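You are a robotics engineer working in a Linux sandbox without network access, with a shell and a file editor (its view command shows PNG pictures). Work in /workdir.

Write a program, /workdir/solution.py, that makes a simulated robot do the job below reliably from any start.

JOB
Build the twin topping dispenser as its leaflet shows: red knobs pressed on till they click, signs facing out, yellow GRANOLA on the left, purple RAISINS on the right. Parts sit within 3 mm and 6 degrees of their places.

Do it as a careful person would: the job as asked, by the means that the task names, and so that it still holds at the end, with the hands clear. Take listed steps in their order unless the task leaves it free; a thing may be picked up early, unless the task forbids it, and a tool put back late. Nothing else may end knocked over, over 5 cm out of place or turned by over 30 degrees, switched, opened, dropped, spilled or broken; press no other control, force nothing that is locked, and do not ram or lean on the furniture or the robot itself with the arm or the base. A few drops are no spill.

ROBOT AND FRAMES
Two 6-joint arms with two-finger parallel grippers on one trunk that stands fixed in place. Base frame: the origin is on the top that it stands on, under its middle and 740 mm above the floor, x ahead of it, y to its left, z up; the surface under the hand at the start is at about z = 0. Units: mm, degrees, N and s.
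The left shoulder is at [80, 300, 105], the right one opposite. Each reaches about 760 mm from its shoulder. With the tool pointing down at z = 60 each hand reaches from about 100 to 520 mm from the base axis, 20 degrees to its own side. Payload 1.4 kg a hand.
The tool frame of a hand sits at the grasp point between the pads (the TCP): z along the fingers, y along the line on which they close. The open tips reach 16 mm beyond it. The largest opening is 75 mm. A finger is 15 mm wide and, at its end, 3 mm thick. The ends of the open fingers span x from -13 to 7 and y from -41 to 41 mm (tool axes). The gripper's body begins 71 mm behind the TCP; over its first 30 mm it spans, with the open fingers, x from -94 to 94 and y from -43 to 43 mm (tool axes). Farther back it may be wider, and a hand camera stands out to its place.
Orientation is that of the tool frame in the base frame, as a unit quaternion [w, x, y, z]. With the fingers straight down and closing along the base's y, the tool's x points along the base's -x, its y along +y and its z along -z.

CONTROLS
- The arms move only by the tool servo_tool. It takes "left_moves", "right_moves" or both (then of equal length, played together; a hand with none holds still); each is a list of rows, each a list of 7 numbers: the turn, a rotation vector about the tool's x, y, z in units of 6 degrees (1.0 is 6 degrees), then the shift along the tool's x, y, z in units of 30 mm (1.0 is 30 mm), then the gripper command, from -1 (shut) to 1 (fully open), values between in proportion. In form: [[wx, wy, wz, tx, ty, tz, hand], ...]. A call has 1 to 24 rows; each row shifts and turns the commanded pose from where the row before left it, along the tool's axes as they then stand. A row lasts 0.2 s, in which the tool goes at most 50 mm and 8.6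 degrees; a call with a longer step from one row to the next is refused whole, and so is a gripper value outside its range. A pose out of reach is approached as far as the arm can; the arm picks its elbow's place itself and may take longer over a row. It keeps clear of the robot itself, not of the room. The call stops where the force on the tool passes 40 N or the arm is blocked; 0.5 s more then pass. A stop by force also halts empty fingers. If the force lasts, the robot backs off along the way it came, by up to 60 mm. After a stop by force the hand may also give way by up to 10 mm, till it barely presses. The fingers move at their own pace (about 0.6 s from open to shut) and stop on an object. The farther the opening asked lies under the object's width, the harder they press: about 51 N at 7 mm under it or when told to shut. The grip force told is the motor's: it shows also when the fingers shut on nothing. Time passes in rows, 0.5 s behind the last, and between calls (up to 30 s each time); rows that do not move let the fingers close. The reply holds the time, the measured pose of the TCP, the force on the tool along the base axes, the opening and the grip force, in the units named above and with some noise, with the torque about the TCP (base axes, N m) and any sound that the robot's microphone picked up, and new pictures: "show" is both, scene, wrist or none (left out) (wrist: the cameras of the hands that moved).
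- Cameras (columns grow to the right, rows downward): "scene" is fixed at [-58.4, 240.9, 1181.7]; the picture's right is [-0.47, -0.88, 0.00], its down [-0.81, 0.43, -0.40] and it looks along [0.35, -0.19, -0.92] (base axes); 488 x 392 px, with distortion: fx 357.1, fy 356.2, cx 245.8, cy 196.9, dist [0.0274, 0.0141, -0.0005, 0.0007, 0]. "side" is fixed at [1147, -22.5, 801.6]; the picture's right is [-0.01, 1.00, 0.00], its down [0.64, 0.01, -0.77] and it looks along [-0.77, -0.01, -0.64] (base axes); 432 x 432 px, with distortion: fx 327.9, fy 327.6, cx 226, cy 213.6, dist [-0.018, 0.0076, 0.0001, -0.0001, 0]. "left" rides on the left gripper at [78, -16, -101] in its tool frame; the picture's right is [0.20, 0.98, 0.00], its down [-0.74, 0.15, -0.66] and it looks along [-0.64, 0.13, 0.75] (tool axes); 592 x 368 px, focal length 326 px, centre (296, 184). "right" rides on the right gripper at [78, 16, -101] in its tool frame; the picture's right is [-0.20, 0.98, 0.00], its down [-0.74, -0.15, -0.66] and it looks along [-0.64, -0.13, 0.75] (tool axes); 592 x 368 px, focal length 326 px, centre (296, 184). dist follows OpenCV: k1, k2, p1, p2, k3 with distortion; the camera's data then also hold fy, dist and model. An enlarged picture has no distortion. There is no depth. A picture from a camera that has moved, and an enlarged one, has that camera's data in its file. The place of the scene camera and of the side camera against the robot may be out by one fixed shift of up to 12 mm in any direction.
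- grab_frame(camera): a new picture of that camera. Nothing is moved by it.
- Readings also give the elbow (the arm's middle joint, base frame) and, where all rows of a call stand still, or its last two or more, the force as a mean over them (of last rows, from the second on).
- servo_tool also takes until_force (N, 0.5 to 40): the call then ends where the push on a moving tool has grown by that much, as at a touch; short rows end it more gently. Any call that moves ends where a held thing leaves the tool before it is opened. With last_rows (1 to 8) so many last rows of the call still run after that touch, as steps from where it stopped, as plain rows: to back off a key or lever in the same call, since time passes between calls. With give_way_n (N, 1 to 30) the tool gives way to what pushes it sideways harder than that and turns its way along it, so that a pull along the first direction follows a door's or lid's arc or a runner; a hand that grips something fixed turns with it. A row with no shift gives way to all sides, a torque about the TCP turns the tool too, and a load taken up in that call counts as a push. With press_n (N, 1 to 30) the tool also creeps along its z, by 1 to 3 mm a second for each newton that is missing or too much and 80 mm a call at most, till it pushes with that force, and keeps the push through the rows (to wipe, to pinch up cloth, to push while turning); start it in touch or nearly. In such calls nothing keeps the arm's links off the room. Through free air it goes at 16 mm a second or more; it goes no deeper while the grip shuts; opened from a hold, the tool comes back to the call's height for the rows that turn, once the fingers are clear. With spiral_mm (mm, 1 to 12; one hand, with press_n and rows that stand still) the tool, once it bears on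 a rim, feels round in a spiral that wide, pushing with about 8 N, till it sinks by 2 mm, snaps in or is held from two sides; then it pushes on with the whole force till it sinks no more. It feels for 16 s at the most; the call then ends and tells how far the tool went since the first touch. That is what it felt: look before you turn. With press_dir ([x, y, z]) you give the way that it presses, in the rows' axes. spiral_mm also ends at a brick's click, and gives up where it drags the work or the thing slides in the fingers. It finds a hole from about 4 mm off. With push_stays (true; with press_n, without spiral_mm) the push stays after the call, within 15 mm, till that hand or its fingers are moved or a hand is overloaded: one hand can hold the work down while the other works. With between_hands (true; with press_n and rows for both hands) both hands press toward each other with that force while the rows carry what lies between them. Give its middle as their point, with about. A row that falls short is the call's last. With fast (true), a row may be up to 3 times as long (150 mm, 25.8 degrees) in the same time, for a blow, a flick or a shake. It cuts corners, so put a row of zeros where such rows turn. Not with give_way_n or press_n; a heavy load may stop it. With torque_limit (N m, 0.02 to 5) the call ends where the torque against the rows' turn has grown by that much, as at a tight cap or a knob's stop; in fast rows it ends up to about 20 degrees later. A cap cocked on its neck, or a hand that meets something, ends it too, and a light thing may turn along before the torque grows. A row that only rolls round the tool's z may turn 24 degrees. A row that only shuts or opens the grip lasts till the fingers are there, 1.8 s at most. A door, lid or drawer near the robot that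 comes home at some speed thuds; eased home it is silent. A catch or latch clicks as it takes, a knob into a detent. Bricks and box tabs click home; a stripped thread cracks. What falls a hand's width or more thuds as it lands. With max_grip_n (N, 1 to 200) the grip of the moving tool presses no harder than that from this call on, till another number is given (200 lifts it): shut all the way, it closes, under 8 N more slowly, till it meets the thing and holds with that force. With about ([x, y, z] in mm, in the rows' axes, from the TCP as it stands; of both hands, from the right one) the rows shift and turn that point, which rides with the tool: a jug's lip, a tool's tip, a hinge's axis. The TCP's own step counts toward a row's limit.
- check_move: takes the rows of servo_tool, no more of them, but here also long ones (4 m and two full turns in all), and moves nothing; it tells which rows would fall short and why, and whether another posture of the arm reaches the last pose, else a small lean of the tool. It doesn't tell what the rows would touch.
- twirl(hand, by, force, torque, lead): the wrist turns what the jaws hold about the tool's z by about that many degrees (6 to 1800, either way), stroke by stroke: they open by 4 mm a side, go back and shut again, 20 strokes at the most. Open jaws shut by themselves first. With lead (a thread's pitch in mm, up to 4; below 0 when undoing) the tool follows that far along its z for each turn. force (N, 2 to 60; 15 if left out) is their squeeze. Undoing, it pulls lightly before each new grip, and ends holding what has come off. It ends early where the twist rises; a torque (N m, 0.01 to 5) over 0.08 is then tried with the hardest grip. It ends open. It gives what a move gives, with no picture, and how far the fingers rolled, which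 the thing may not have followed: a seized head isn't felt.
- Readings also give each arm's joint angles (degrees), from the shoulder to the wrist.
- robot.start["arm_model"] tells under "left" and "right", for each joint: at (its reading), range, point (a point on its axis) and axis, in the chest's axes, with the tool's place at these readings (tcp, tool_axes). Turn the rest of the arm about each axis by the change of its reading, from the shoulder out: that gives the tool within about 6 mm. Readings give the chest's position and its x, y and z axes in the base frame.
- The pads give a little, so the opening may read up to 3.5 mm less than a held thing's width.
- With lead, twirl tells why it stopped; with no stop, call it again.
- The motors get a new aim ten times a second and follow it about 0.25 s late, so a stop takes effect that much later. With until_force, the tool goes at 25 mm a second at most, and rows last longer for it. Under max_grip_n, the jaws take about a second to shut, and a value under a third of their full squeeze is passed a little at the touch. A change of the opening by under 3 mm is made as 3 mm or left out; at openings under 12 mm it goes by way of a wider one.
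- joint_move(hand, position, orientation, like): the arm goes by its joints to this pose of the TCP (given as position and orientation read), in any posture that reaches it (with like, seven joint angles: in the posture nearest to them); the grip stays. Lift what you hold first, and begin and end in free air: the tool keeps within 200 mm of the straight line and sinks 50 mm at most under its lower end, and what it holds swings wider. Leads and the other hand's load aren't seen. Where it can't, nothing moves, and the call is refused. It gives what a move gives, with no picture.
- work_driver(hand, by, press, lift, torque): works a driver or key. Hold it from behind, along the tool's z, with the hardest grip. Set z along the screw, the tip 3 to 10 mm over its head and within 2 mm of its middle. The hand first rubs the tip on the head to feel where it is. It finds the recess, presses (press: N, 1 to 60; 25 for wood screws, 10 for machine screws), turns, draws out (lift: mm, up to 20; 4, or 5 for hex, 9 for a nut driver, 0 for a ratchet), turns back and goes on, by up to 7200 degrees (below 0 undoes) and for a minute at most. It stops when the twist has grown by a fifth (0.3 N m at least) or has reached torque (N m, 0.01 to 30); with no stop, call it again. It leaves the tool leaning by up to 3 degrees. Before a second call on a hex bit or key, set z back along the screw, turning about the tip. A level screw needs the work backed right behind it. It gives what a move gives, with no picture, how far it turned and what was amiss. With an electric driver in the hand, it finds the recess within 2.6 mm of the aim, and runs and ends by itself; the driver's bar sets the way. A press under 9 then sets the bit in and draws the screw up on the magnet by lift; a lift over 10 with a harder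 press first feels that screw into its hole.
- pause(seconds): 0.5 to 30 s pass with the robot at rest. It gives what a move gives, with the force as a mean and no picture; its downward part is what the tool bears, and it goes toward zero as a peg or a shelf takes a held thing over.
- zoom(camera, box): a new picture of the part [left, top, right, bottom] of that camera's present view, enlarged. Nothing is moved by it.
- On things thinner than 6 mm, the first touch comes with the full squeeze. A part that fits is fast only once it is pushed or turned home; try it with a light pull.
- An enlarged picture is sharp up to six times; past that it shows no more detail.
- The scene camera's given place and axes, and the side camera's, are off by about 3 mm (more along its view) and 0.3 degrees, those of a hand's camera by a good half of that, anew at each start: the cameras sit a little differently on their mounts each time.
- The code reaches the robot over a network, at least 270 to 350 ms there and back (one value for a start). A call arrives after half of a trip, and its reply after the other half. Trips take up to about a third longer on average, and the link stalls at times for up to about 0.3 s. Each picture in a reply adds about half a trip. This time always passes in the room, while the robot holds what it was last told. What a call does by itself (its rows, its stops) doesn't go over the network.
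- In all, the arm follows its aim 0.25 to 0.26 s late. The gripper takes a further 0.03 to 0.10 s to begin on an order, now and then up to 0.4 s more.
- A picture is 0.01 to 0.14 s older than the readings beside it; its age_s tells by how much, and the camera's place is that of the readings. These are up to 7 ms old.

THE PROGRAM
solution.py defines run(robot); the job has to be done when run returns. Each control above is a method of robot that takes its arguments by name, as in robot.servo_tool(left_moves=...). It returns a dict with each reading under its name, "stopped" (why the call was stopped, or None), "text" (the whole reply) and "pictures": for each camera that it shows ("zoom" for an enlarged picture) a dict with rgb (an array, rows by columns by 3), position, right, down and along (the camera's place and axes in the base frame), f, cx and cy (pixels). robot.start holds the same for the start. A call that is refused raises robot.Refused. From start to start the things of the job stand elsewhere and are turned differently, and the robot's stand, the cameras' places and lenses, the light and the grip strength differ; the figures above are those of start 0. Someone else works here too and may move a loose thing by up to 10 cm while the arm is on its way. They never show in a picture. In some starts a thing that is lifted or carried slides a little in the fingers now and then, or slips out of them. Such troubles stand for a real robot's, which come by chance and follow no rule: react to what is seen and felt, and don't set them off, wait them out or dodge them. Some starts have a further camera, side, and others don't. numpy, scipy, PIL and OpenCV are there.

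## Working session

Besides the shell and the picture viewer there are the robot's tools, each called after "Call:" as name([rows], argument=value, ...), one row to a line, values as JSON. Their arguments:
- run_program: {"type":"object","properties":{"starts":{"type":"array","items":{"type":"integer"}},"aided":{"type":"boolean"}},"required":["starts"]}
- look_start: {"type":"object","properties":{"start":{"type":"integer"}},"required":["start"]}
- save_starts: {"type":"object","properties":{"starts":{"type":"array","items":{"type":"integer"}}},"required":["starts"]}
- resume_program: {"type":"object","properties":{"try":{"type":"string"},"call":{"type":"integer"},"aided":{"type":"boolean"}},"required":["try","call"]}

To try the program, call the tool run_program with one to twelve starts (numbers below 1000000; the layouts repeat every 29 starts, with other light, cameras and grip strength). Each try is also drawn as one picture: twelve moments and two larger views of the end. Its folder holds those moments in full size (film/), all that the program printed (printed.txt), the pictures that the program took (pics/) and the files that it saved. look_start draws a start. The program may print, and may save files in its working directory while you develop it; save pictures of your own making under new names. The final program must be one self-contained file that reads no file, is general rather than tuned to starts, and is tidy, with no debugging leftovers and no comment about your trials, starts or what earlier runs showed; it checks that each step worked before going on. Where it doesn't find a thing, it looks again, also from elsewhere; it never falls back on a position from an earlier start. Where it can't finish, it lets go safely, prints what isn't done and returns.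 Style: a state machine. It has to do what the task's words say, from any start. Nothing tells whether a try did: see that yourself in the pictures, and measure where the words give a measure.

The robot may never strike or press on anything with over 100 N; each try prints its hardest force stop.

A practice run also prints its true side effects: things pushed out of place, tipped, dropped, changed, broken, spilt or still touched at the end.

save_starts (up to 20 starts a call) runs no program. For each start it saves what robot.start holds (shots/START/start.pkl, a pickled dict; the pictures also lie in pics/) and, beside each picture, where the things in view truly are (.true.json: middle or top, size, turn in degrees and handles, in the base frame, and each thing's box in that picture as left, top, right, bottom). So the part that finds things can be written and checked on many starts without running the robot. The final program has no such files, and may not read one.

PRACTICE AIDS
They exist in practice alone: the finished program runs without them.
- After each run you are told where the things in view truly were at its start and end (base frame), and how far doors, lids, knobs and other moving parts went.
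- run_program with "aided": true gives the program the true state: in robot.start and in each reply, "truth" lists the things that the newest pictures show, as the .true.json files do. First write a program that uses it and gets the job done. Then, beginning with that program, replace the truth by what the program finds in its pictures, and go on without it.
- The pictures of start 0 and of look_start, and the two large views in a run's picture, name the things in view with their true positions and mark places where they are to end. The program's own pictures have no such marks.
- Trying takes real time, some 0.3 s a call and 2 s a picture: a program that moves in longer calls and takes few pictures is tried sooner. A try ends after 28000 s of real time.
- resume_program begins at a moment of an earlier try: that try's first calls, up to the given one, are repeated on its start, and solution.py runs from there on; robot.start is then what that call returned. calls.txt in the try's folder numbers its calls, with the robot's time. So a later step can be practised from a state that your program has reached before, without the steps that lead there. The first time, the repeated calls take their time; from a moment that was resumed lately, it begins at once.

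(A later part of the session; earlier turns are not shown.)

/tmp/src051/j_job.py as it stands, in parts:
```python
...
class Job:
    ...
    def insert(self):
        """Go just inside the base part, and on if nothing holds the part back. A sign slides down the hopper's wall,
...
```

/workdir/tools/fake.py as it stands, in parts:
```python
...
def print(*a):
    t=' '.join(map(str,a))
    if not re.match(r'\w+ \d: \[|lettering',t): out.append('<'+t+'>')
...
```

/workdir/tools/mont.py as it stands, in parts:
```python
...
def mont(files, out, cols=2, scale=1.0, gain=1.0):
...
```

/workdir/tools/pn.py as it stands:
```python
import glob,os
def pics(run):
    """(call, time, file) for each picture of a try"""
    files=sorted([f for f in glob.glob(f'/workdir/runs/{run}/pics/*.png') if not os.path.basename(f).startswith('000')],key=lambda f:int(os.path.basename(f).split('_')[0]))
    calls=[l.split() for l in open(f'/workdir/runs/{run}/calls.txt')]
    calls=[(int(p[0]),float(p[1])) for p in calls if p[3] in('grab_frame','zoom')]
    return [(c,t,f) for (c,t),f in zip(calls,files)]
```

View /workdir/v/b.png

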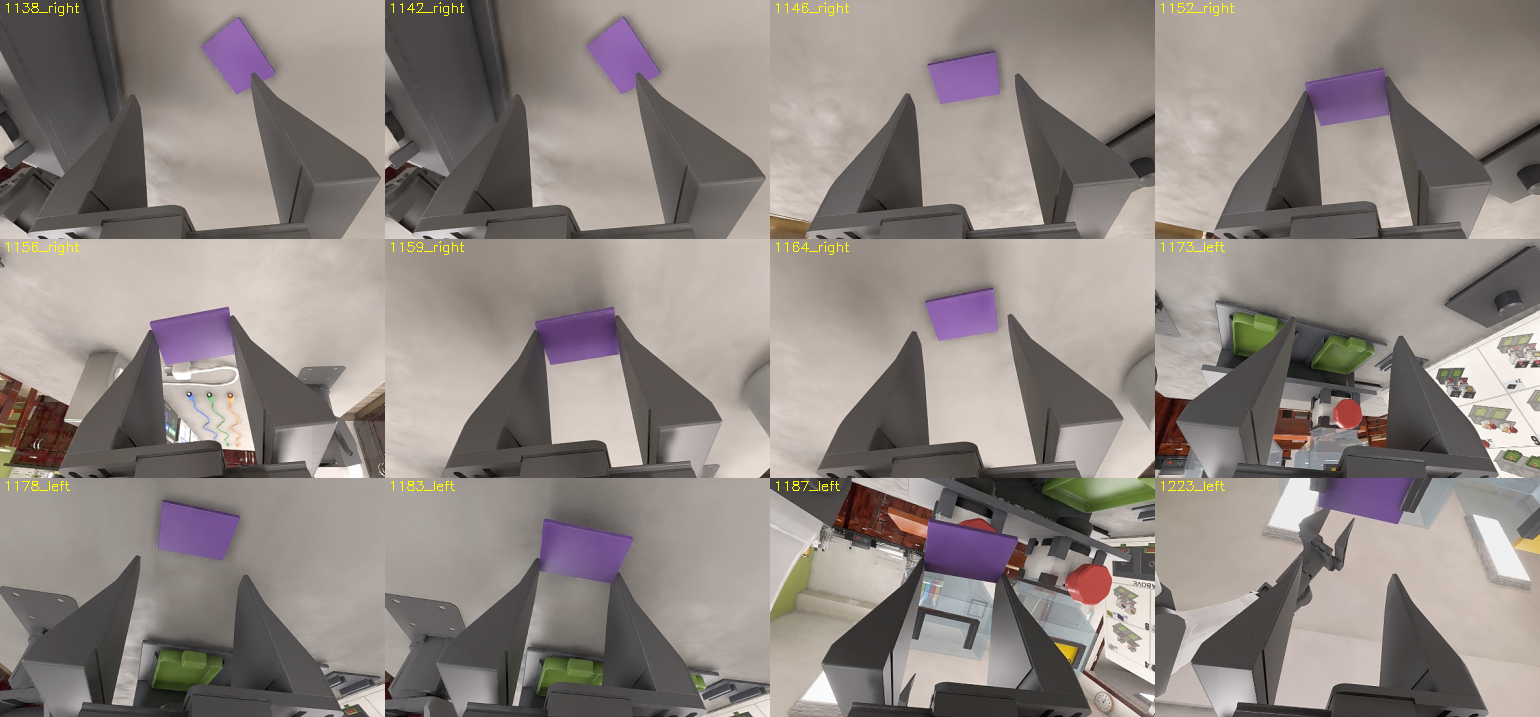

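View /workdir/v/a.png

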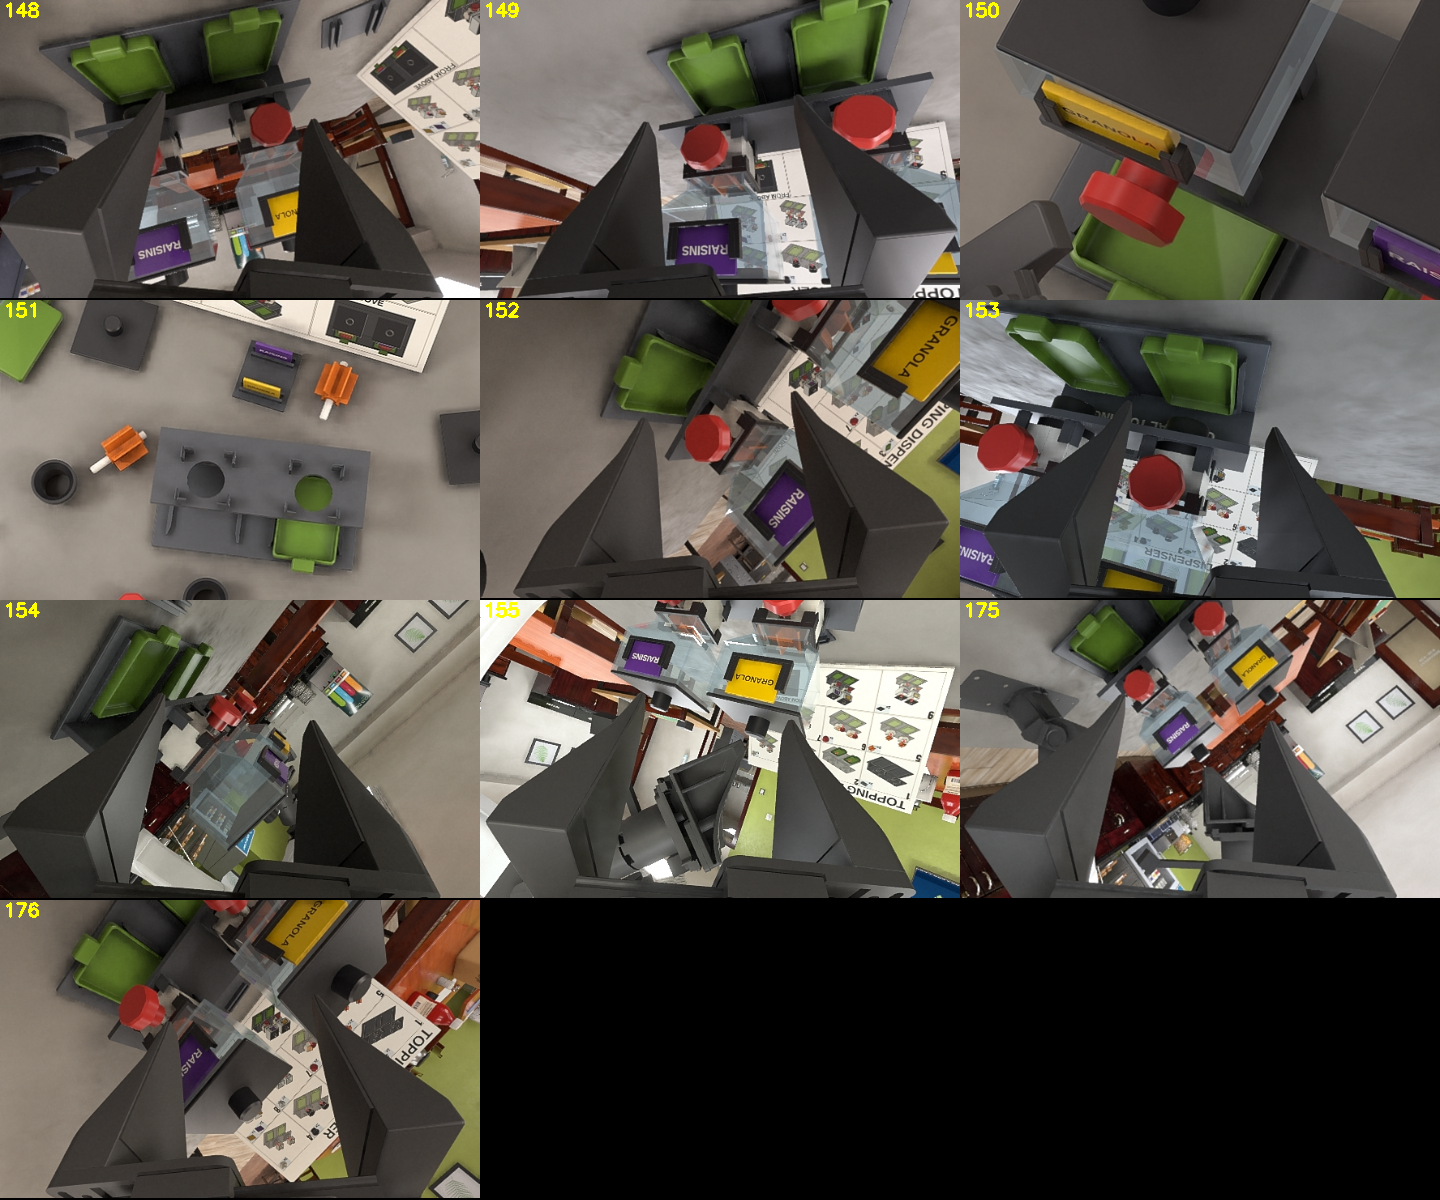

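```bash
cd /workdir; cat src/j_job.py
```

```text
# ---------------------------------------------------------------- the job

ASIDE = np.array([135.0, 12, 35, 10, 0, 0])
HOME = np.array([60.0, -15, 68, 55, 0, 0])
CRAMPED, PATIENCE, MISHAPS = 14.0, 160, 16
LETTERED, BLOCKED, BUTTED, WIGGLE = 2.2, 7.0, 2.8, 2.2
WALLWARD, TABLEWARD = 2.5 * Y, -1.0 * Z
SWAY = 7 * turns(Z, 8)[:, :2, 0]
PROBES = ((0, 0), (0, 0), (1.1, 0.6), (-1.1, -0.6), (-1.1, 1.1), (1.1, -1.1), (2, 0), (-2, 0), (0, 2), (0, -2))
SKEWS = (0, 0, 0, 0, 2.5, -2.5, 0, 0, 4, -4)


def outward(arm, q):
    return q * (SIDE[arm.name], 1, 1, 1, 1, 1)


class Job:
    """The state machine: each state does one step, checks it and gives the state that comes next."""

    def __init__(self, robot):
        self.rig = Rig(robot)
        self.bench = Bench(self.rig)
        self.sight = Sight(self.bench)
        self.arms = list(self.rig.arms.values())
        self.state, self.move, self.station, self.hold = self.wake, None, None, None
        self.calibrated, self.stage, self.probes, self.most, self.idle, self.mishaps, self.fumbles = False, 0, 0, 0, 0, 0, 0
        self.blind_spots, self.reviews, self.misreads = [], 0, 0
        self.presses, self.tugs, self.weight, self.snaps = 0, 0, 0, np.inf

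    def step(self):
        placed = sum(t.station is not None for t in self.bench.things) if self.state == self.choose else 0
        if placed > self.most:
            self.most, self.idle, self.mishaps = placed, 0, 0
            self.bench.taboo, self.bench.daring = [], 0
        self.idle += 1
        if self.idle > PATIENCE or self.mishaps > MISHAPS:
            self.state = self.give_up
        if self.snapped and self.state != self.recover:
            self.state = self.leave_knob
        try:
            self.state = self.state()
        except Exception as setback:
            self.note(setback)
            self.state = self.recover

    def note(self, setback):
        print(f"{self.state.__name__}: {setback}")
        self.trouble, self.mishaps, self.fumbles = setback, self.mishaps + 1, self.fumbles + 1
        reaching = (self.approach, self.grasp, self.carry, self.set_down, self.line_up, self.insert, self.press, self.withdraw,
                    self.shove)
        if self.state in reaching and (self.mishaps > 2 or not isinstance(setback, Lost)):
            self.bench.taboo.append((self.move.arm, self.move.arm.goal))

    @property
    def carrier(self):
        return next((arm for arm in self.arms if arm.load is not None), None)

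    @property
    def snapped(self):
        return bool(self.carrier) and self.carrier.load.kind.name == "knob" and (self.rig.snaps > self.snaps or self.tugs > 1)

    # -------- ways of moving

    def other(self, arm):
        return self.rig.arms[OTHER[arm.name]]

    def make_way(self, arm, postures):
        """Send the other arm home if it stands where this one has to go."""
        other = self.other(arm)
        balls = arm.balls(np.array(postures), WIDEST).reshape(-1, 4)
        for retreat in (HOME, ASIDE):
            if ball_gaps(balls, other.balls(other.q, other.gap)).min() < 55:
                self.travel(other, outward(other, retreat))

    def set_opening(self, arm, opening):
        """Have the fingers go to an opening with the next move, leaving a tight spot first."""
        before, room = arm.opening, ROOMY
        for arm.opening in np.linspace(before, opening, 5)[1:]:
            room = min(room, self.bench.room(arm, arm.goal[None])[0])
        if opening != before and room < 8:
            arm.opening = before
            self.travel(arm, lifted(arm.goal, VIA_POSTURES[1], 1))
        arm.opening = float(opening)

    def route(self, arm, goal):
        try:
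            return self.bench.route(arm, goal)
        except Setback:
            other = self.other(arm)
            self.rig.move({other: self.bench.route(other, outward(other, HOME))})
            return self.bench.route(arm, goal)

    def travel(self, arm, goal):
        self.rig.move({arm: self.route(arm, goal)})

    def posture(self, arm, tool):
        q = arm.solve(tool)
        if leeway(q) < 0:
            raise Setback(f"the {arm.name} arm doesn't reach")
        return q

    def arrive(self, arm, tool, check):
        """Travel to a pose, stopping a hand's width short of it to check that nothing has moved."""
        path = np.vstack([arm.goal, paced(arm, [arm.goal, *self.route(arm, self.posture(arm, tool))], 10)])
        left = np.linalg.norm(arm.frames(path)[:, 6, :3, 3] - tool[:3, 3], axis=1)
        stop = max(np.flatnonzero(left > 110), default=0)
        if stop:
            self.rig.move({arm: path[1:stop + 1]})
            self.rig.settle(arm, 3, 1)
        before = {t: t.pose for t in self.bench.things if t is not arm.load}
        check()
        if any(apart(pose, t.pose)[0] > 8 or apart(pose, t.pose)[1] > 10 for t, pose in before.items()):
            return False
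        self.rig.move({arm: path[stop + 1:]}, 18)
        return True

    def watch(self, arm, postures, points):
        """Let the other arm look at the points from across this arm's own line of sight."""
        other = self.other(arm)
        own_line = unit((arm.frames(postures[-1])[6] @ arm.camera.local)[:3, 3] - points.mean(0))
        q = self.bench.vantage(other, points, 220, 720,
                               lambda lines: -2 * (lines @ own_line) ** 2 - 1.5 * np.abs(lines[:, 2] - 0.35), postures)[1]
        if norm(q - other.goal) > 0.1:
            self.travel(other, q)
        self.make_way(arm, postures)

    def face(self, points, near, far, liking):
        """Bring the camera of whichever free arm does it best before the points. Gives that arm."""
        options = [(*self.bench.vantage(arm, points, near, far, liking), arm) for arm in self.arms if arm.load is None]
        cost, q, arm = min(options, key=lambda option: option[0])
        if np.isfinite(cost):
            self.set_opening(arm, WIDEST)
            self.travel(arm, q)
        return arm

    # -------- finding the parts

    def wake(self):
        self.rig.move({arm: [lifted(arm.q, VIA_POSTURES[0], 1), outward(arm, HOME), outward(arm, ASIDE)] for arm in self.arms})
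        return self.survey

    def survey(self):
        """With the arms out of the way, find the things that are new or no longer where they were. A part that
        fell is sought first, since it may cover others."""
        for arm in self.arms:
            goal = outward(arm, ASIDE if arm.load is None else HOME)
            if norm(arm.goal - goal) > 1:
                self.travel(arm, goal)
        points = table_points(40)
        view = self.sight.overview = self.rig.panorama("scene", np.vstack([points, points[points[:, 0] > 500] + 260 * Z]), 0.8)
        known = list(self.bench.things)
        if any(t.handled for t in self.bench.lost):
            self.sight.find(view)
        if known:
            fit = self.sight.follow_stand(self.sight.fit([view]))
            fit.undo()
            for thing in known:
                least = 0.3 if thing.kind.holds or thing.kind.name == "stand" else PRESENT
                if thing.parent is None and fit.lacks(thing, 12, least * thing.kind.clarity):
                    self.sight.forget(thing)
        self.sight.find(view)
        self.sight.fit([view]).accept()
        self.sight.chart()
        hidden = points[~view.shows(points + 15 * Z) & (ball_gaps(np.c_[points, np.full(len(points), 25)], FURNITURE) > 0)]
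        near = hidden[np.argsort(np.linalg.norm(hidden - (250, 0, 0), axis=1))]
        self.blind_spots = [t.middle * (1, 1, 0) for t in self.bench.lost] + list(near[:len(near) // 2]) + list(table_points(230))
        if self.carrier and not self.carrier.load.carried:
            self.carrier.load = None
        if not self.calibrated:
            return self.calibrate
        if self.carrier:
            return self.carry if self.carrier.load in self.bench.things and self.fumbles < 3 else self.lay_aside
        return self.choose

    def search(self):
        """Look for what is missing from close by: where it was, where the scene camera is blind, and then all over."""
        if not self.blind_spots:
            self.sight.phantoms = []
            for thing in self.bench.lost:
                thing.handled = bool(thing.kind.holds)
            raise Setback(f"no {' and no '.join(self.sight.missing())} is to be seen")
        spot = self.blind_spots.pop(0)
        arm = self.face(spot + 45 * COMPASS + 15 * Z, 260, 480, lambda lines: 2 * lines[:, 2])
        view = self.rig.view(arm.name)
        self.sight.accept(self.sight.fit([view]))
        self.sight.find(view)
        self.sight.chart()
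        spots = np.reshape(self.blind_spots, (-1, 3))
        seen = [k for k in unhidden(view, spots + 15 * Z, self.sight.hiders()) if norm(spots[k] - spot) < 130]
        self.blind_spots = list(np.delete(spots, seen, 0))
        return self.choose

    def confirm(self):
        """Look from close by at a thing that so far was only seen from afar. One that fell may be in its seat."""
        thing = next(t for t in self.bench.things if not t.proven)
        if thing.station is not None:
            return self.examine(thing, np.zeros(3))
        arm = self.face(apply(thing.pose, thing.shape.skin), 150 + thing.shape.radius, 320 + 2 * thing.shape.radius,
                        lambda lines: -2 * np.abs(lines[:, 2] - 0.7))
        if thing.fell:
            self.sight.reconsider(thing, [self.rig.view(arm.name), *self.sight.far_views(thing, arm)])
        if not self.sight.convinces(thing, self.sight.look(thing, arm)):
            raise Lost(thing)
        thing.proven = True
        for station in range(2) if thing.handled else ():
            seat = self.bench.seat(thing.kind, station)
            if max(apart(seat, thing.kind.twin(thing.pose, seat))) < 15:
                thing.ride_on(self.bench.stand, thing.pose)
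                if thing.kind.name != "knob" or thing.fast:
                    thing.station, thing.unread, thing.proven = station, False, False
        return self.choose

    def read_signs(self):
        """Tell the lettered face of each sign from the plain one, before the dispenser stands in the way."""
        sign = next(t for t in self.bench.things if t.unread)
        face = apply(sign.pose, np.array([(x, y, z) for x in (-18, 0, 18) for y in (-3, 3) for z in (16, 30)], float))
        arm = self.face(face, 130, 360, lambda lines: 8 * np.minimum(np.abs(lines @ sign.pose[:3, 1]), 0.65))
        self.sight.look(sign, arm)
        side, streaks = self.sight.lettering(arm.name, sign)
        if streaks is None:
            self.misreads += 1
            if self.misreads < 4:
                return self.choose
            print(f"the {sign.kind.name} sign can't be read; it is taken to face as it was left, or else toward the robot")
            side, streaks = -1 if sign.handled else -np.sign(sign.pose[:3, 1] @ (X - Z)), np.inf
        if (streaks > LETTERED) == (side > 0):
            sign.pose = sign.pose @ (SOMERSAULT if sign.tumbled else HALF_TURN)
        sign.unread, self.misreads = False, 0
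        return self.choose

    def calibrate(self):
        """Each arm learns where its hand truly is by looking at the things from postures that differ widely."""
        for arm in self.arms:
            near = sorted(self.bench.things, key=lambda t: norm(t.middle - arm.shoulder[:3, 3] - 250 * X))[:8]
            point, done = np.mean([t.middle for t in near], axis=0), []
            postures, eyes = self.bench.viewpoints(arm, point, 300, 600)
            postures = postures[(eyes[:, 2] > 230) & (np.abs(postures[:, 0]) < 100)][:400]
            high = arm.balls(postures, WIDEST)[:, :-LINK_COUNT, 2].min(1) > 150
            postures = postures[(self.bench.room(arm, postures) > 35) & high]
            for _ in range(8):
                plain = lifted(postures, VIA_POSTURES[0], 1) * (1, 1, 1, 1, 0, 0)
                spread = [np.linalg.norm(postures - q, axis=1) for q in done] or [-np.linalg.norm(postures - plain, axis=1)]
                best = np.argmax(np.min(spread, axis=0))
                self.travel(arm, postures[best])
                view = self.rig.view(arm.name)
                fit = self.sight.fit([view])
                if sum(fit.support[t] * fit.seen[t] for t in fit.things) > 0.3 * sum(fit.seen.values()) + 20:
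                    self.sight.accept(fit)
                    done.append(postures[best])
                    for thing in [t for t in fit.things if fit.seen[t] > 15]:
                        self.sight.audit([view], thing)
                    self.sight.find(view)
                else:
                    fit.undo()
                postures = np.delete(postures, best, 0)
                if len(done) == 4:
                    break
            self.travel(arm, outward(arm, HOME))
        for camera in self.rig.fixed:
            view = self.rig.view(camera, self.sight.middles() + 60 * Z)
            self.sight.fit([view]).accept()
        self.sight.chart()
        self.calibrated = True
        return self.choose

    # -------- bringing a part

    def open_seats(self):
        """The kinds and stations of the first step that isn't done."""
        for step in STEPS:
            seats = [(name, k) for k, name in enumerate(step) if not any(t.station == k for t in self.bench.all(name))]
            if seats:
                return seats
        return []

    def choose(self):
        self.bench.busy, self.fumbles = np.zeros((0, 3)), 0
        for thing in self.bench.things if self.bench.all("stand") else []:
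            if thing.station is not None and thing.kind.name in ("pan", *BASES) and not self.sits(thing):
                return self.plan_shove(thing) if thing.kind.name == "pan" else self.examine(thing, np.zeros(3))
        seats = self.open_seats()
        if not seats and "stand" not in self.sight.missing():
            return self.review
        needed = {"stand", *(name for name, _ in seats)} if not self.blind_spots else {*STOCK} - {"leaflet", "rack"}
        if needed & {*self.sight.missing()}:
            return self.search
        if not all(t.proven for t in self.bench.things):
            return self.confirm
        if any(t.unread for t in self.bench.things):
            return self.read_signs
        rescue = seats == [("hopper", 0), ("hopper", 1)] and plan_rescue(self.bench)
        if rescue:
            self.move, self.station = rescue, None
            return self.approach if self.permitted(taking=True) else self.choose
        moves = {(thing, station): plan_move(self.bench, thing, station)
                 for name, station in seats for thing in self.bench.all(name) if thing.station is None}

        def total(pair, foresee=False):
            """The cost of this move and of the one that is then left, for which the first part may be in the way."""
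            later = [(t, s) for t, s in moves if t is not pair[0] and s != pair[1]]
            with self.bench.supposing(*pair):
< truncated lines 304-487 >
... @ self.bench.stand.pose[:3, :3]).max(0)
        return max((error / thing.kind.play).max(), apart(thing.pose, place)[1] / 3)

    def shortfall(self, offset):
        return (self.move.thing.pose - self.place(offset))[:3, 3] @ self.move.target.out

    def line_up(self):
        """Go to the next point of the way and correct by sight, most closely at the last one before the seat."""
        arm, thing, way = self.move.arm, self.move.thing, self.move.way
        last, offset = self.stage == len(way) - 3, way[self.stage]
        if last:
            offset = offset + self.aside()
        for within in (0.55, 0.65, 0.75, 0.85, 1.0, 1.1, 1.2, 1.5, 1.8) if last else (3, 3, 3, 4, 4):
            self.rig.line(arm, self.tool_at(offset))
            if arm.stray() > BLOCKED and self.stage:
                return self.withdraw
            self.rig.settle(arm, within * min(thing.kind.play), 2)
            self.check_load(afar=True)
            self.check_base()
            if self.miss(offset) < within:
                self.stage += not last
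                return self.insert if last else self.line_up
        raise Setback(f"the {thing.kind.name} doesn't come into line")

    def check_base(self, nudged=False):
        """Make sure that the part on which the carried one is to sit is still in its own seat."""
        base = self.bench.base_of(self.move.thing.kind, self.station)
        if base and base.kind.name in BASES and (nudged or not base.proven):
            base.pose = base.kind.twin(self.bench.seat(base.kind, base.station), base.pose)
            self.sight.unsettle(base)
            self.sight.look(base, self.move.arm, afar=True)
            base.proven = True
            if not nudged and not self.sits(base):
                raise Setback(f"the {base.kind.name} seems out of its seat")

    def aside(self):
        """After a miss, the part is tried a little off the line that the pictures give."""
        u, v = PROBES[self.probes]
        name = self.move.thing.kind.name
        return 0.8 * u * X if name in SIGNS else u * X + v * (Z if name == "knob" else Y)

    def centring(self):
        """The play of the parts in a stack adds up, so hoppers and signs are left at that end of theirs which makes up for it."""
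        kind = self.move.thing.kind
        place = self.bench.stand.pose @ shift(STATIONS[self.station], 0, 0) @ kind.seat
        most = 1.4 * X if kind.name in SIGNS else (X + Y) * (kind.name == "hopper")
        return np.clip(-1.3 * (inv(place) @ self.bench.seat(kind, self.station))[:3, 3], -most, most)

    def insert(self):
        """Go just inside the base part, and on if nothing holds the part back. A sign slides down the hopper's wall,
        and a pan is wiggled, so that it drops between its rails."""
        arm, name, way = self.move.arm, self.move.thing.kind.name, self.move.way
        inside = way[-2] + self.aside()
        if name in SIGNS:
            inside = inside + WALLWARD * min(1 + self.probes, 2)
            self.rig.line(arm, self.tool_at(inside + way[-3] - way[-2]), 6)
        self.rig.line(arm, self.tool_at(inside), 6)
        self.rig.settle(arm, 1.2, 1)
        for offset in (way[-2] + WIGGLE * X - Z, way[-2] - WIGGLE * X - Z, inside) if name == "pan" else ():
            self.rig.line(arm, self.tool_at(offset), 6)
        if name in SIGNS:
            self.check_base(nudged=True)
        elif self.shortfall(inside) > 1.8:
            self.check_load(afar=True)
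        if self.shortfall(inside) > BUTTED or name == "knob" and arm.lag() > BUTTED:
            return self.withdraw
        self.rig.line(arm, self.tool_at(way[-1] + self.centring()), 6)
        self.rig.settle(arm, 1.2, 3 if name in ("pan", "knob") else int(name not in SIGNS))
        if name == "knob":
            return self.withdraw if arm.lag() > 1.3 * BUTTED else self.brace
        return self.release

    def brace(self):
        """Hold the stand down with the free hand, if that gets there."""
        arm, other = self.move.arm, self.other(self.move.arm)
        self.set_opening(other, 0)
        self.hold, self.weight = None, 0
        for tool, tip, force in itertools.islice(plan_brace(self.bench, arm, arm.goal, self.station), 6):
            q = other.solve(tool)
            if not self.rig.allows(other, np.array([q, q - force * other.bend(q, tip)[:, 2]]), 0):
                continue
            try:
                route = self.bench.route(other, self.posture(other, moved(tool, STAND_OFF * Z)))
            except Setback:
                continue
            self.rig.move({other: route})
            self.rig.settle(other, 2, 1)
            self.sight.look(self.bench.stand, other)
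            self.rig.line(other, moved(tool, -2 * Z))
            self.hold = Push(other, tip)
            for share in (0.3, 0.7, 1):
                self.weight = share * force if self.rig.bear(self.hold, -share * force * Z) else self.weight
            break
        return self.press

    def press(self):
        """Push the knob harder and harder, swaying the push, till it snaps. The push slants down, which keeps the
        housing in its seat, and more so if nothing holds the stand; it is flattened where the robot won't go so low."""
        arm, knob, axes = self.move.arm, self.move.thing, self.bench.stand.pose[:3, :3]
        push, start = Push(arm, apply(knob.pose, (6 + 5 * (self.presses % 3)) * Z)), self.shortfall(np.zeros(3))
        thrusts = [unit(axes @ (THRUST * (1, 1, slant))) for slant in (1.5, 1.2, 1, 0.85)[2 * (self.weight > 10):]]
        sways = [*SWAY / (1 + self.presses % 3) @ [axes[:, 0], cross(axes[:, 0], thrusts[0])], np.zeros(3)]
        with contextlib.suppress(Setback):
            for force in np.arange(6, 43, 2.8):
                borne = any(self.rig.bear(push, force * thrust, sways if force > 18 else ()) for thrust in thrusts)
                enough = norm(arm.force) > min(26 + 3 * self.presses, 34) or self.shortfall(np.zeros(3)) < start - 16
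                if self.snapped or enough or not borne:
                    break
        self.rig.relax(push)
        if self.hold:
            self.rig.relax(self.hold)
            self.rig.line(self.hold.arm, moved(self.hold.arm.frames(self.hold.rest)[6], STAND_OFF * Z))
        self.sight.unsettle(self.bench.stand)
        self.presses += 1
        return self.leave_knob if self.snapped else self.try_knob

    def try_knob(self):
        """A snap may go unheard: a knob that stands a light pull twice, with a new press between, is fast.
        One that comes off is lined up anew."""
        arm, way = self.move.arm, self.move.way
        self.check_load(afar=True)
        self.rig.line(arm, self.tool_at(way[self.stage]), slack=40)
        if arm.lag() > BLOCKED:
            self.tugs += 1
            self.rig.line(arm, self.tool_at(way[-1]))
            return self.leave_knob if self.snapped else self.brace
        self.tugs = 0
        if self.presses % 3 == 0:
            raise Setback("the knob doesn't snap")
        return self.carry

    def leave_knob(self):
        """A knob that has snapped is never taken again, for its wheel would come with it."""
        with contextlib.suppress(Setback):
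            self.sight.look(self.move.thing, self.move.arm, afar=True)
            self.rig.line(self.move.arm, self.tool_at(np.zeros(3)))
        self.presses, self.tugs, self.move.thing.fast = 0, 0, True
        self.let_go(self.bench.stand, self.place(np.zeros(3)))
        return self.choose

    def withdraw(self):
        """Take the part back, to try it a little aside, and a sign also turned a little."""
        arm, way = self.move.arm, self.move.way
        if self.shortfall(way[self.stage]) > 2 and self.stage:
            self.stage -= 1
        arm.trim = 0.5 * arm.trim
        self.rig.line(arm, self.tool_at(way[self.stage]))
        if self.move.thing.kind.name in SIGNS:
            self.check_base(nudged=True)
        self.probes += 1
        if self.probes == len(PROBES):
            raise Setback(f"the {self.move.thing.kind.name} doesn't go in")
        if self.move.thing.kind.name in SIGNS:
            self.move.twin = turn(Z, SKEWS[self.probes] - SKEWS[self.probes - 1]) @ self.move.twin
        return self.line_up

    def release(self):
        thing, stand = self.move.thing, self.bench.stand
        place = moved(self.bench.seat(thing.kind, self.station), stand.pose[:3, :3] @ np.minimum(self.move.way[-1], 0))
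        self.let_go(stand, thing.kind.twin(place, thing.pose))
        return self.inspect

    def seat_error(self, thing):
        seat = self.bench.seat(thing.kind, thing.station)
        return twist(inv(seat) @ thing.kind.twin(thing.pose, seat))

    def perching(self, thing):
        """How much a pan looks like riding on a rail or on its stop: 1 if it fully does."""
        return max(self.seat_error(thing)[5] / 3, norm(self.seat_error(thing)[:2]) / 4.3) * (thing.kind.name == "pan")

    def sits(self, thing):
        """Whether a part is seen in its seat. One that has passed a close look is given the benefit of a poorer one."""
        error = self.seat_error(thing)
        way, angle, most = norm(error[3:]), norm(error[:3]), 3.6 if thing.passed and thing.kind.name != "pan" else 2.6
        return thing.stuck or (way < 7 and angle < 9 if thing.kind.name in SIGNS else way < most and angle < 4.5)

    def inspect(self):
        """Look whether the part sits; if that isn't plain, look again from another side."""
        arm, thing = self.move.arm, self.move.thing
        thing.proven = False
        if self.sight.look(thing, arm, afar=True).evidence(thing) < 12 or not self.sits(thing) or self.perching(thing) > 0.33:
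            return self.examine(thing, unit(arm.camera.pose[:3, 3] - thing.middle))
        return self.judge(thing)

    def examine(self, thing, own_line):
        arm = self.face(apply(thing.pose, thing.shape.skin), 180, 450,
                        lambda lines: -2 * (lines @ own_line) ** 2 - 1.5 * np.abs(lines[:, 2] - 0.35))
        self.sight.unsettle(thing)
        self.sight.look(thing, arm, afar=True)
        return self.judge(thing)

    def judge(self, thing):
        """A part that doesn't sit is taken up again, but a pan that lies in its rails is pushed home."""
        perched, askew = self.perching(thing) > 0.6, np.abs(self.seat_error(thing)[2:4]).max() > 2.5
        thing.proven, thing.passed = True, self.sits(thing) and not perched
        if not thing.passed and (thing.kind.name != "pan" or perched or askew):
            thing.station = None
        return self.choose

    def plan_shove(self, pan):
        def plan():
            return plan_push(self.bench, pan, pan.station, -self.seat_error(pan)[4])

        self.move, self.station = plan(), pan.station
        return self.begin(plan, self.shove, self.choose)

    def shove(self):
        arm, pan, way = self.move.arm, self.move.thing, self.move.way
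        tools = self.way_tools(self.move.hold)
        self.make_way(arm, [self.posture(arm, tools[1])])
        self.set_opening(arm, NARROWEST)
        if not self.arrive(arm, tools[0], lambda: self.sight.look(pan, arm)):
            return self.choose
        self.rig.settle(arm, 1.5, 2)
        self.sight.look(pan, arm)
        for offset in (way[1], way[-1] + 3 * Y):
            self.rig.line(arm, self.place(offset) @ self.move.hold, 6)
            self.rig.settle(arm, 1.5, 3)
        pan.pose = self.place(np.zeros(3))
        self.sight.unsettle(pan)
        for offset in (way[1], way[0]):
            self.rig.line(arm, self.place(offset) @ self.move.hold)
        return self.inspect

    # -------- setbacks and the end

    def back_off(self, arm):
        """Stop pressing on whatever holds the arm back, and come away from it: back along the trail, or else upward."""
        if arm.load is None and arm.gap > arm.opening + 1:
            arm.opening = float(spare(arm.gap))
        trail, tool = np.array([*arm.trail, arm.q]), arm.frames(arm.q)[6]
        places = arm.reading_at(trail)[:, :3, 3]
        nearest = np.argmin(np.linalg.norm(places[:-1] - places[-1], axis=1)) if arm.trail else 0
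        back = trail[nearest::-1]
        way = np.cumsum(np.linalg.norm(np.diff(places[nearest::-1], axis=0, prepend=places[-1:]), axis=1))
        free = self.bench.room(arm, back) > 6
        ways = [back[:np.argmax(np.r_[(way > least) & free | (way > 55 + least), True]) + 1] for least in (15, 45)] \
            + [arm.solve(moved(tool, 40 * out)[None]) for out in (Z, backward(tool))] + [[lifted(arm.q, VIA_POSTURES[1], 0.3)]]
        for way in [w for w in ways if np.isfinite(w).all()]:
            arm.goal, arm.trim = arm.q, np.zeros(6)
            try:
                self.rig.grip(arm, arm.opening)
                self.rig.move({arm: way}, CREEP, slack=25)
                break
            except Setback as setback:
                print(f"back_off: {setback}")
        arm.jolted = False

    def recover(self):
        arm, carrier = self.move.arm if self.move else None, self.carrier
        if carrier and carrier.gap < 1:
            self.lose(carrier)
        elif self.snapped or carrier and self.tugs:
            return self.leave_knob
        elif isinstance(self.trouble, Lost):
            self.sight.forget(self.trouble.thing)
        for each in self.arms:
            each.trim = np.zeros(6)
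            if each.jolted or each is arm and self.bench.room(each, each.q[None])[0] < 6:
                self.back_off(each)
        return self.survey

    def review(self):
        """Look over the parts that could have been nudged since they were put in."""
        self.reviews += 1
        for (names, near), station in itertools.product(((("hopper", "cover"), 300), (("pan",), 220)), range(2)):
            parts = [t for t in self.bench.things if t.station == station and t.kind.name in names]
            front = -self.bench.stand.pose[:3, 1]
            arm = self.face(np.vstack([apply(t.pose, t.shape.skin[:12]) for t in parts]), near, near + 320,
                            lambda lines: 2 * lines @ unit(front + 0.5 * Z))
            for thing in parts:
                self.sight.look(thing, arm, afar=True)
                if not self.sits(thing) and self.reviews < 3:
                    self.move, self.station = None, station
                    return self.examine(thing, unit(arm.camera.pose[:3, 3] - thing.middle))
        return self.finish

    def give_up(self):
        parts = ", ".join(name for name, _ in self.open_seats())
        print(f"not done: {parts} and the steps that follow" if parts else "not checked to the end")
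        for step in [self.lay_aside] * bool(self.carrier) + [self.finish]:
            try:
                step()
            except Exception as setback:
                self.note(setback)

    def finish(self):
        for arm in self.arms:
            self.travel(arm, outward(arm, HOME))


def run(robot):
    job = Job(robot)
    while job.state:
        job.step()
```

```bash
cd /workdir; python - <<'E'
import sys;sys.path.insert(0,'tools')
from pn import pics
from mont import mont
import cv2,numpy as np
P=pics('051_start154')
sel=[p for p in P if 280<p[1]<560]
for p in sel: print(p[0],p[1],p[2].split('/')[-1][:-4],end=' | ')
print()
for p in P[-12:]: print(p[0],p[1],p[2].split('/')[-1],end=' | ')
mont([p[2] for p in P[-6:]],'v/b.png',3)
mont([p[2] for p in sel][:48],'v/c.png',8,0.38)
E
sed -n 300,492p src/j_job.py
```

```text
108 293.0 134_right | 111 298.4 137_right | 112 299.0 138_zoom | 113 299.5 139_zoom | 115 305.1 141_right | 116 305.6 142_zoom | 120 311.7 147_right | 121 312.2 148_zoom | 125 316.9 152_right | 126 317.4 153_zoom | 128 320.0 155_right | 129 320.5 156_zoom | 140 335.4 168_right | 141 336.0 169_zoom | 145 344.9 174_right | 147 349.3 176_right | 154 358.9 184_right | 158 376.3 188_right | 160 379.7 191_right | 165 386.8 196_right | 168 388.7 199_right | 173 404.2 205_right | 180 413.6 212_right | 186 433.1 219_right | 187 433.9 220_zoom | 188 434.4 221_zoom | 191 440.0 224_right | 192 440.6 225_zoom | 193 441.2 226_zoom | 195 446.5 228_right | 196 447.0 229_zoom | 197 447.5 231_zoom | 200 452.1 234_right | 201 452.7 235_zoom | 202 453.2 236_zoom | 214 469.5 248_right | 215 470.1 249_zoom | 216 470.7 250_zoom | 221 479.9 256_right | 222 480.6 257_zoom | 223 481.1 258_zoom | 225 485.1 260_right | 231 493.6 266_right | 234 499.2 270_right | 237 504.2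 273_right | 238 504.7 274_zoom | 239 505.2 275_zoom | 242 509.7 278_right | 243 510.2 279_zoom | 244 510.7 280_zoom | 249 517.8 285_right | 250 518.4 286_zoom | 251 518.9 287_zoom | 255 524.3 291_right | 256 525.0 292_zoom | 257 525.5 293_zoom | 259 529.2 296_right | 265 537.6 302_right | 269 546.0 306_right | 272 551.1 309_right | 273 551.6 310_zoom | 274 552.2 311_zoom | 278 557.6 316_right | 279 558.1 317_zoom | 
1013 1945.5 1073_zoom.png | 1015 1950.1 1075_left.png | 1016 1950.6 1076_zoom.png | 1017 1951.1 1077_zoom.png | 1018 1952.7 1078_left.png | 1019 1953.2 1079_zoom.png | 1020 1953.7 1080_zoom.png | 1023 1964.2 1083_right.png | 1024 1964.8 1084_zoom.png | 1026 1969.6 1086_left.png | 1027 1970.1 1087_zoom.png | 1028 1970.7 1088_zoom.png |         def total(pair, foresee=False):
            """The cost of this move and of the one that is then left, for which the first part may be in the way."""
            later = [(t, s) for t, s in moves if t is not pair[0] and s != pair[1]]
            with self.bench.supposing(*pair):
                costs = [(plan_move(self.bench, *other) if foresee else moves[other]).cost for other in later]
            return min(moves[pair].cost, 999) + 0.99 * min(costs + [99]) - 0.5 * pair[0].relays * (len(moves) > 1)

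        totals = {}
        for pair in sorted(moves, key=total):
            if total(pair) < min(totals.values(), default=np.inf) - 2:
                totals[pair] = total(pair, foresee=True)
        thing, self.station = min(totals, key=totals.get)
        self.move = moves[thing, self.station]
        return self.begin(lambda: plan_move(self.bench, thing, self.station), self.approach, self.choose)

    def begin(self, plan, onward, again):
        """Go on with the planned move, or first with one that makes room for it. If there is none, the hands are let
        come nearer to the arms' own columns."""
        thing = self.move.thing
        if self.move.cost > CRAMPED:
            clearing = plan_clearing(self.bench, plan, self.move.cost, thing, self.station)
            if clearing:
                self.move, self.station, onward = clearing, None, self.approach
        if not np.isfinite(self.move.cost) and self.bench.daring < BERTH - 4:
            self.bench.daring += 4
            return again
        if not np.isfinite(self.move.cost) and thing.parent is self.bench.stand:
            print(f"the {thing.kind.name} may not sit well, and no hand gets at it")
            thing.station, thing.stuck = self.station, True
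            return again
        if not np.isfinite(self.move.cost):
            thing.proven, thing.fell = False, True
            raise Setback(f"no hand can bring the {thing.kind.name} to its place")
        return onward if self.permitted(onward == self.approach) else again

    def permitted(self, taking):
        move = self.move
        source = [moved(move.thing.pose, offset) @ move.hold for offset in LIFT[0, [0, -1]]]
        return self.allowed(self.way_tools(move.hold)) and (not taking or self.allowed(source))

    def way_tools(self, hold):
        return [self.place(offset) @ hold for offset in self.move.way]

    def allowed(self, tools):
        """Ask the robot about poses of the hand, and about some around the last; what it refuses is shunned."""
        arm, margin = self.move.arm, max(6 - len(self.bench.taboo) // 2, 0)
        postures = arm.solve(np.array([*tools, *(moved(tools[-1], margin * step) for step in (X, Y, -X, -Y, -Z))]))
        reached = postures[leeway(postures) > -9]
        self.make_way(arm, reached)
        if len(self.bench.taboo) > 16 or self.rig.allows(arm, reached, spare(self.move.width)):
            return True
        self.bench.taboo.append((arm, postures[len(tools) - 1]))
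        if len(self.bench.taboo) % 4 == 0:
            self.travel(arm, outward(arm, HOME))
        return False

    def approach(self):
        arm, thing = self.move.arm, self.move.thing
        tool = thing.pose @ self.move.hold
        self.make_way(arm, [self.posture(arm, tool)])
        self.set_opening(arm, spare(self.move.width))
        if not self.arrive(arm, stand_off(arm, tool), lambda: self.sight.look(thing, arm)):
            return self.choose
        self.rig.settle(arm, 2, 1)
        self.sight.look(thing, arm)
        way, angle = apart(tool, thing.pose @ self.move.hold)
        return self.grasp if way < 10 and angle < 10 else self.choose

    def grasp(self):
        arm, thing, hold = self.move.arm, self.move.thing, self.move.hold
        tool, thing.handled = moved(thing.pose @ hold, TABLEWARD * (thing.kind.name in SIGNS and thing.tumbled)), True
        self.rig.line(arm, moved(tool, 16 * backward(tool)))
        self.rig.line(arm, tool)
        self.rig.settle(arm, 1.0, 1)
        if arm.lag() > 5:
            raise Setback("the fingers met something")
        self.rig.settle(arm, 1.0, 1)
        self.rig.grip(arm, 0)
        miss = twist(shift(-PAD) @ inv(arm.hand.pose) @ thing.pose @ hold @ shift(PAD)) * (0, 1, 0, 1, 0, 1)
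        gap = arm.gap
        if gap < 0.5 or not -4 < gap + 1.5 - self.move.width < 6.5:
            self.rig.grip(arm, spare(max(gap, self.move.width)))
            raise Setback(f"the fingers shut to {gap} mm")
        self.move.width = max(self.move.width, gap + 1.5)
        arm.load, lift = thing, LIFT[0, 0] if thing.parent is None else self.bench.stand.pose[:3, :3] @ thing.kind.ways[0, -3]
        thing.station, thing.stuck, thing.passed = None, False, False
        thing.ride_on(arm.hand, arm.hand.pose @ shift(PAD) @ untwist(miss) @ shift(-PAD) @ inv(hold))
        self.sight.unsettle(thing)
        self.rig.line(arm, moved(tool, lift))
        return self.carry

    def check_load(self, afar=False):
        arm = self.carrier
        if abs(arm.gap + 1.5 - self.move.width) > 7:
            raise Lost(arm.load)
        before = arm.load.local
        self.sight.look(arm.load, arm, afar)
        if apart(before, arm.load.local)[1] > 60:
            raise Setback(f"the {arm.load.kind.name} is held the other way round")

    def place(self, offset):
        """Where the carried part is to be at an offset of its way."""
        site = self.move.target
        if site.station is None:
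            return moved(site.pose @ self.move.twin, offset)
        return moved(self.bench.seat(site.thing.kind, site.station) @ self.move.twin, self.bench.stand.pose[:3, :3] @ offset)

    def tool_at(self, offset):
        return self.place(offset) @ inv(self.move.thing.local)

    def carry(self):
        arm, thing = self.carrier, self.carrier.load
        self.check_load()
        base = self.bench.base_of(thing.kind, self.station) if thing.kind.base in BASES else None
        if (thing.kind.name, self.station) not in self.open_seats() or base and not self.sits(base):
            self.station = None
        move = plan_move(self.bench, thing, self.station, arm, self.move.width, self.move.cost + 3)
        if not np.isfinite(move.cost):
            return self.lay_aside
        self.move = move
        if not self.allowed(self.way_tools(inv(thing.local))):
            return self.carry
        self.stage, self.probes, self.tugs, self.snaps = 0, 0, 0, self.rig.snaps
        postures = [self.posture(arm, self.tool_at(offset)) for offset in self.move.way[:-2]]
        seated = self.move.target.station is not None
        if seated:
            self.watch(arm, postures, apply(self.place(self.move.way[-3]), thing.shape.skin))
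        else:
            self.make_way(arm, postures)
        way, angle = apart(thing.pose, self.place(self.move.way[-3]))
        if seated and way < 15 and angle < 15:
            self.stage = len(self.move.way) - 3
        elif not self.arrive(arm, self.tool_at(self.move.way[0]), self.check_load):
            return self.carry
        return self.line_up if seated else self.set_down

    def let_go(self, parent, pose):
        """A sign that is stood on the table by its ends tips easily, so the fingers first ease off and then open wide."""
        arm, thing, out = self.move.arm, self.move.thing, self.move.target.out
        arm.load, thing.station, self.snaps = None, self.move.target.station, np.inf
        thing.ride_on(parent, pose)
        self.sight.unsettle(thing)
        tippy = parent is None and thing.kind.name in SIGNS and arm.gap > NARROWEST
        for opening in (arm.gap + 2.5, spare(self.move.width)) if tippy else [spare(self.move.width, True)]:
            self.rig.grip(arm, opening)
        self.rig.line(arm, stand_off(arm, arm.frames(arm.goal)[6], out))

    def set_down(self):
        arm, thing = self.move.arm, self.move.thing
        self.rig.settle(arm, 1.5, 2)
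        self.check_load()
        self.rig.line(arm, self.tool_at(TABLEWARD * (thing.kind.name in SIGNS)))
        self.rig.settle(arm, 1.0, 1)
        pose = self.place(np.zeros(3))
        thing.relays, thing.tumbled = thing.relays + 1, thing.tumbled and pose[2, 2] < 0.9
        self.let_go(None, moved(pose, (thing.pose - pose)[:3, 3] * (1, 1, 0)))
        self.sight.look(thing, arm)
        return self.choose

    def lose(self, arm):
        thing, arm.load = arm.load, None
        thing.ride_on(None, thing.pose)
        self.sight.forget(thing)

    def lay_aside(self):
        """Put down a part that can't be put in as it is held, and find it anew."""
        arm = self.carrier
        tool = plan_drop(self.bench, arm)
        try:
            self.travel(arm, self.posture(arm, moved(tool, STAND_OFF * Z)))
            self.rig.line(arm, tool)
        except Setback:
            if apart(arm.hand.pose, tool)[0] > 90:
                raise
            arm.goal, arm.jolted, tool = arm.q, False, arm.hand.pose
        self.lose(arm)
        self.rig.grip(arm, spare(arm.gap))
        self.rig.line(arm, stand_off(arm, tool))
        return self.survey

    # -------- putting it in

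    def miss(self, offset):
        """How far the leading end of the carried part is off an offset of its way, as a share of its play."""
        thing = self.move.thing
        place = thing.kind.twin(self.place(offset), thing.pose)
        error = apply(thing.pose, thing.kind.lead) - apply(place, thing.kind.lead)
        error = np.abs(error @ self.bench.stand.pose[:3, :3]).max(0)
        return max((error / thing.kind.play).max(), apart(thing.pose, place)[1] / 3)

    def shortfall(self, offset):
        return (self.move.thing.pose - self.place(offset))[:3, 3] @ self.move.target.out
```

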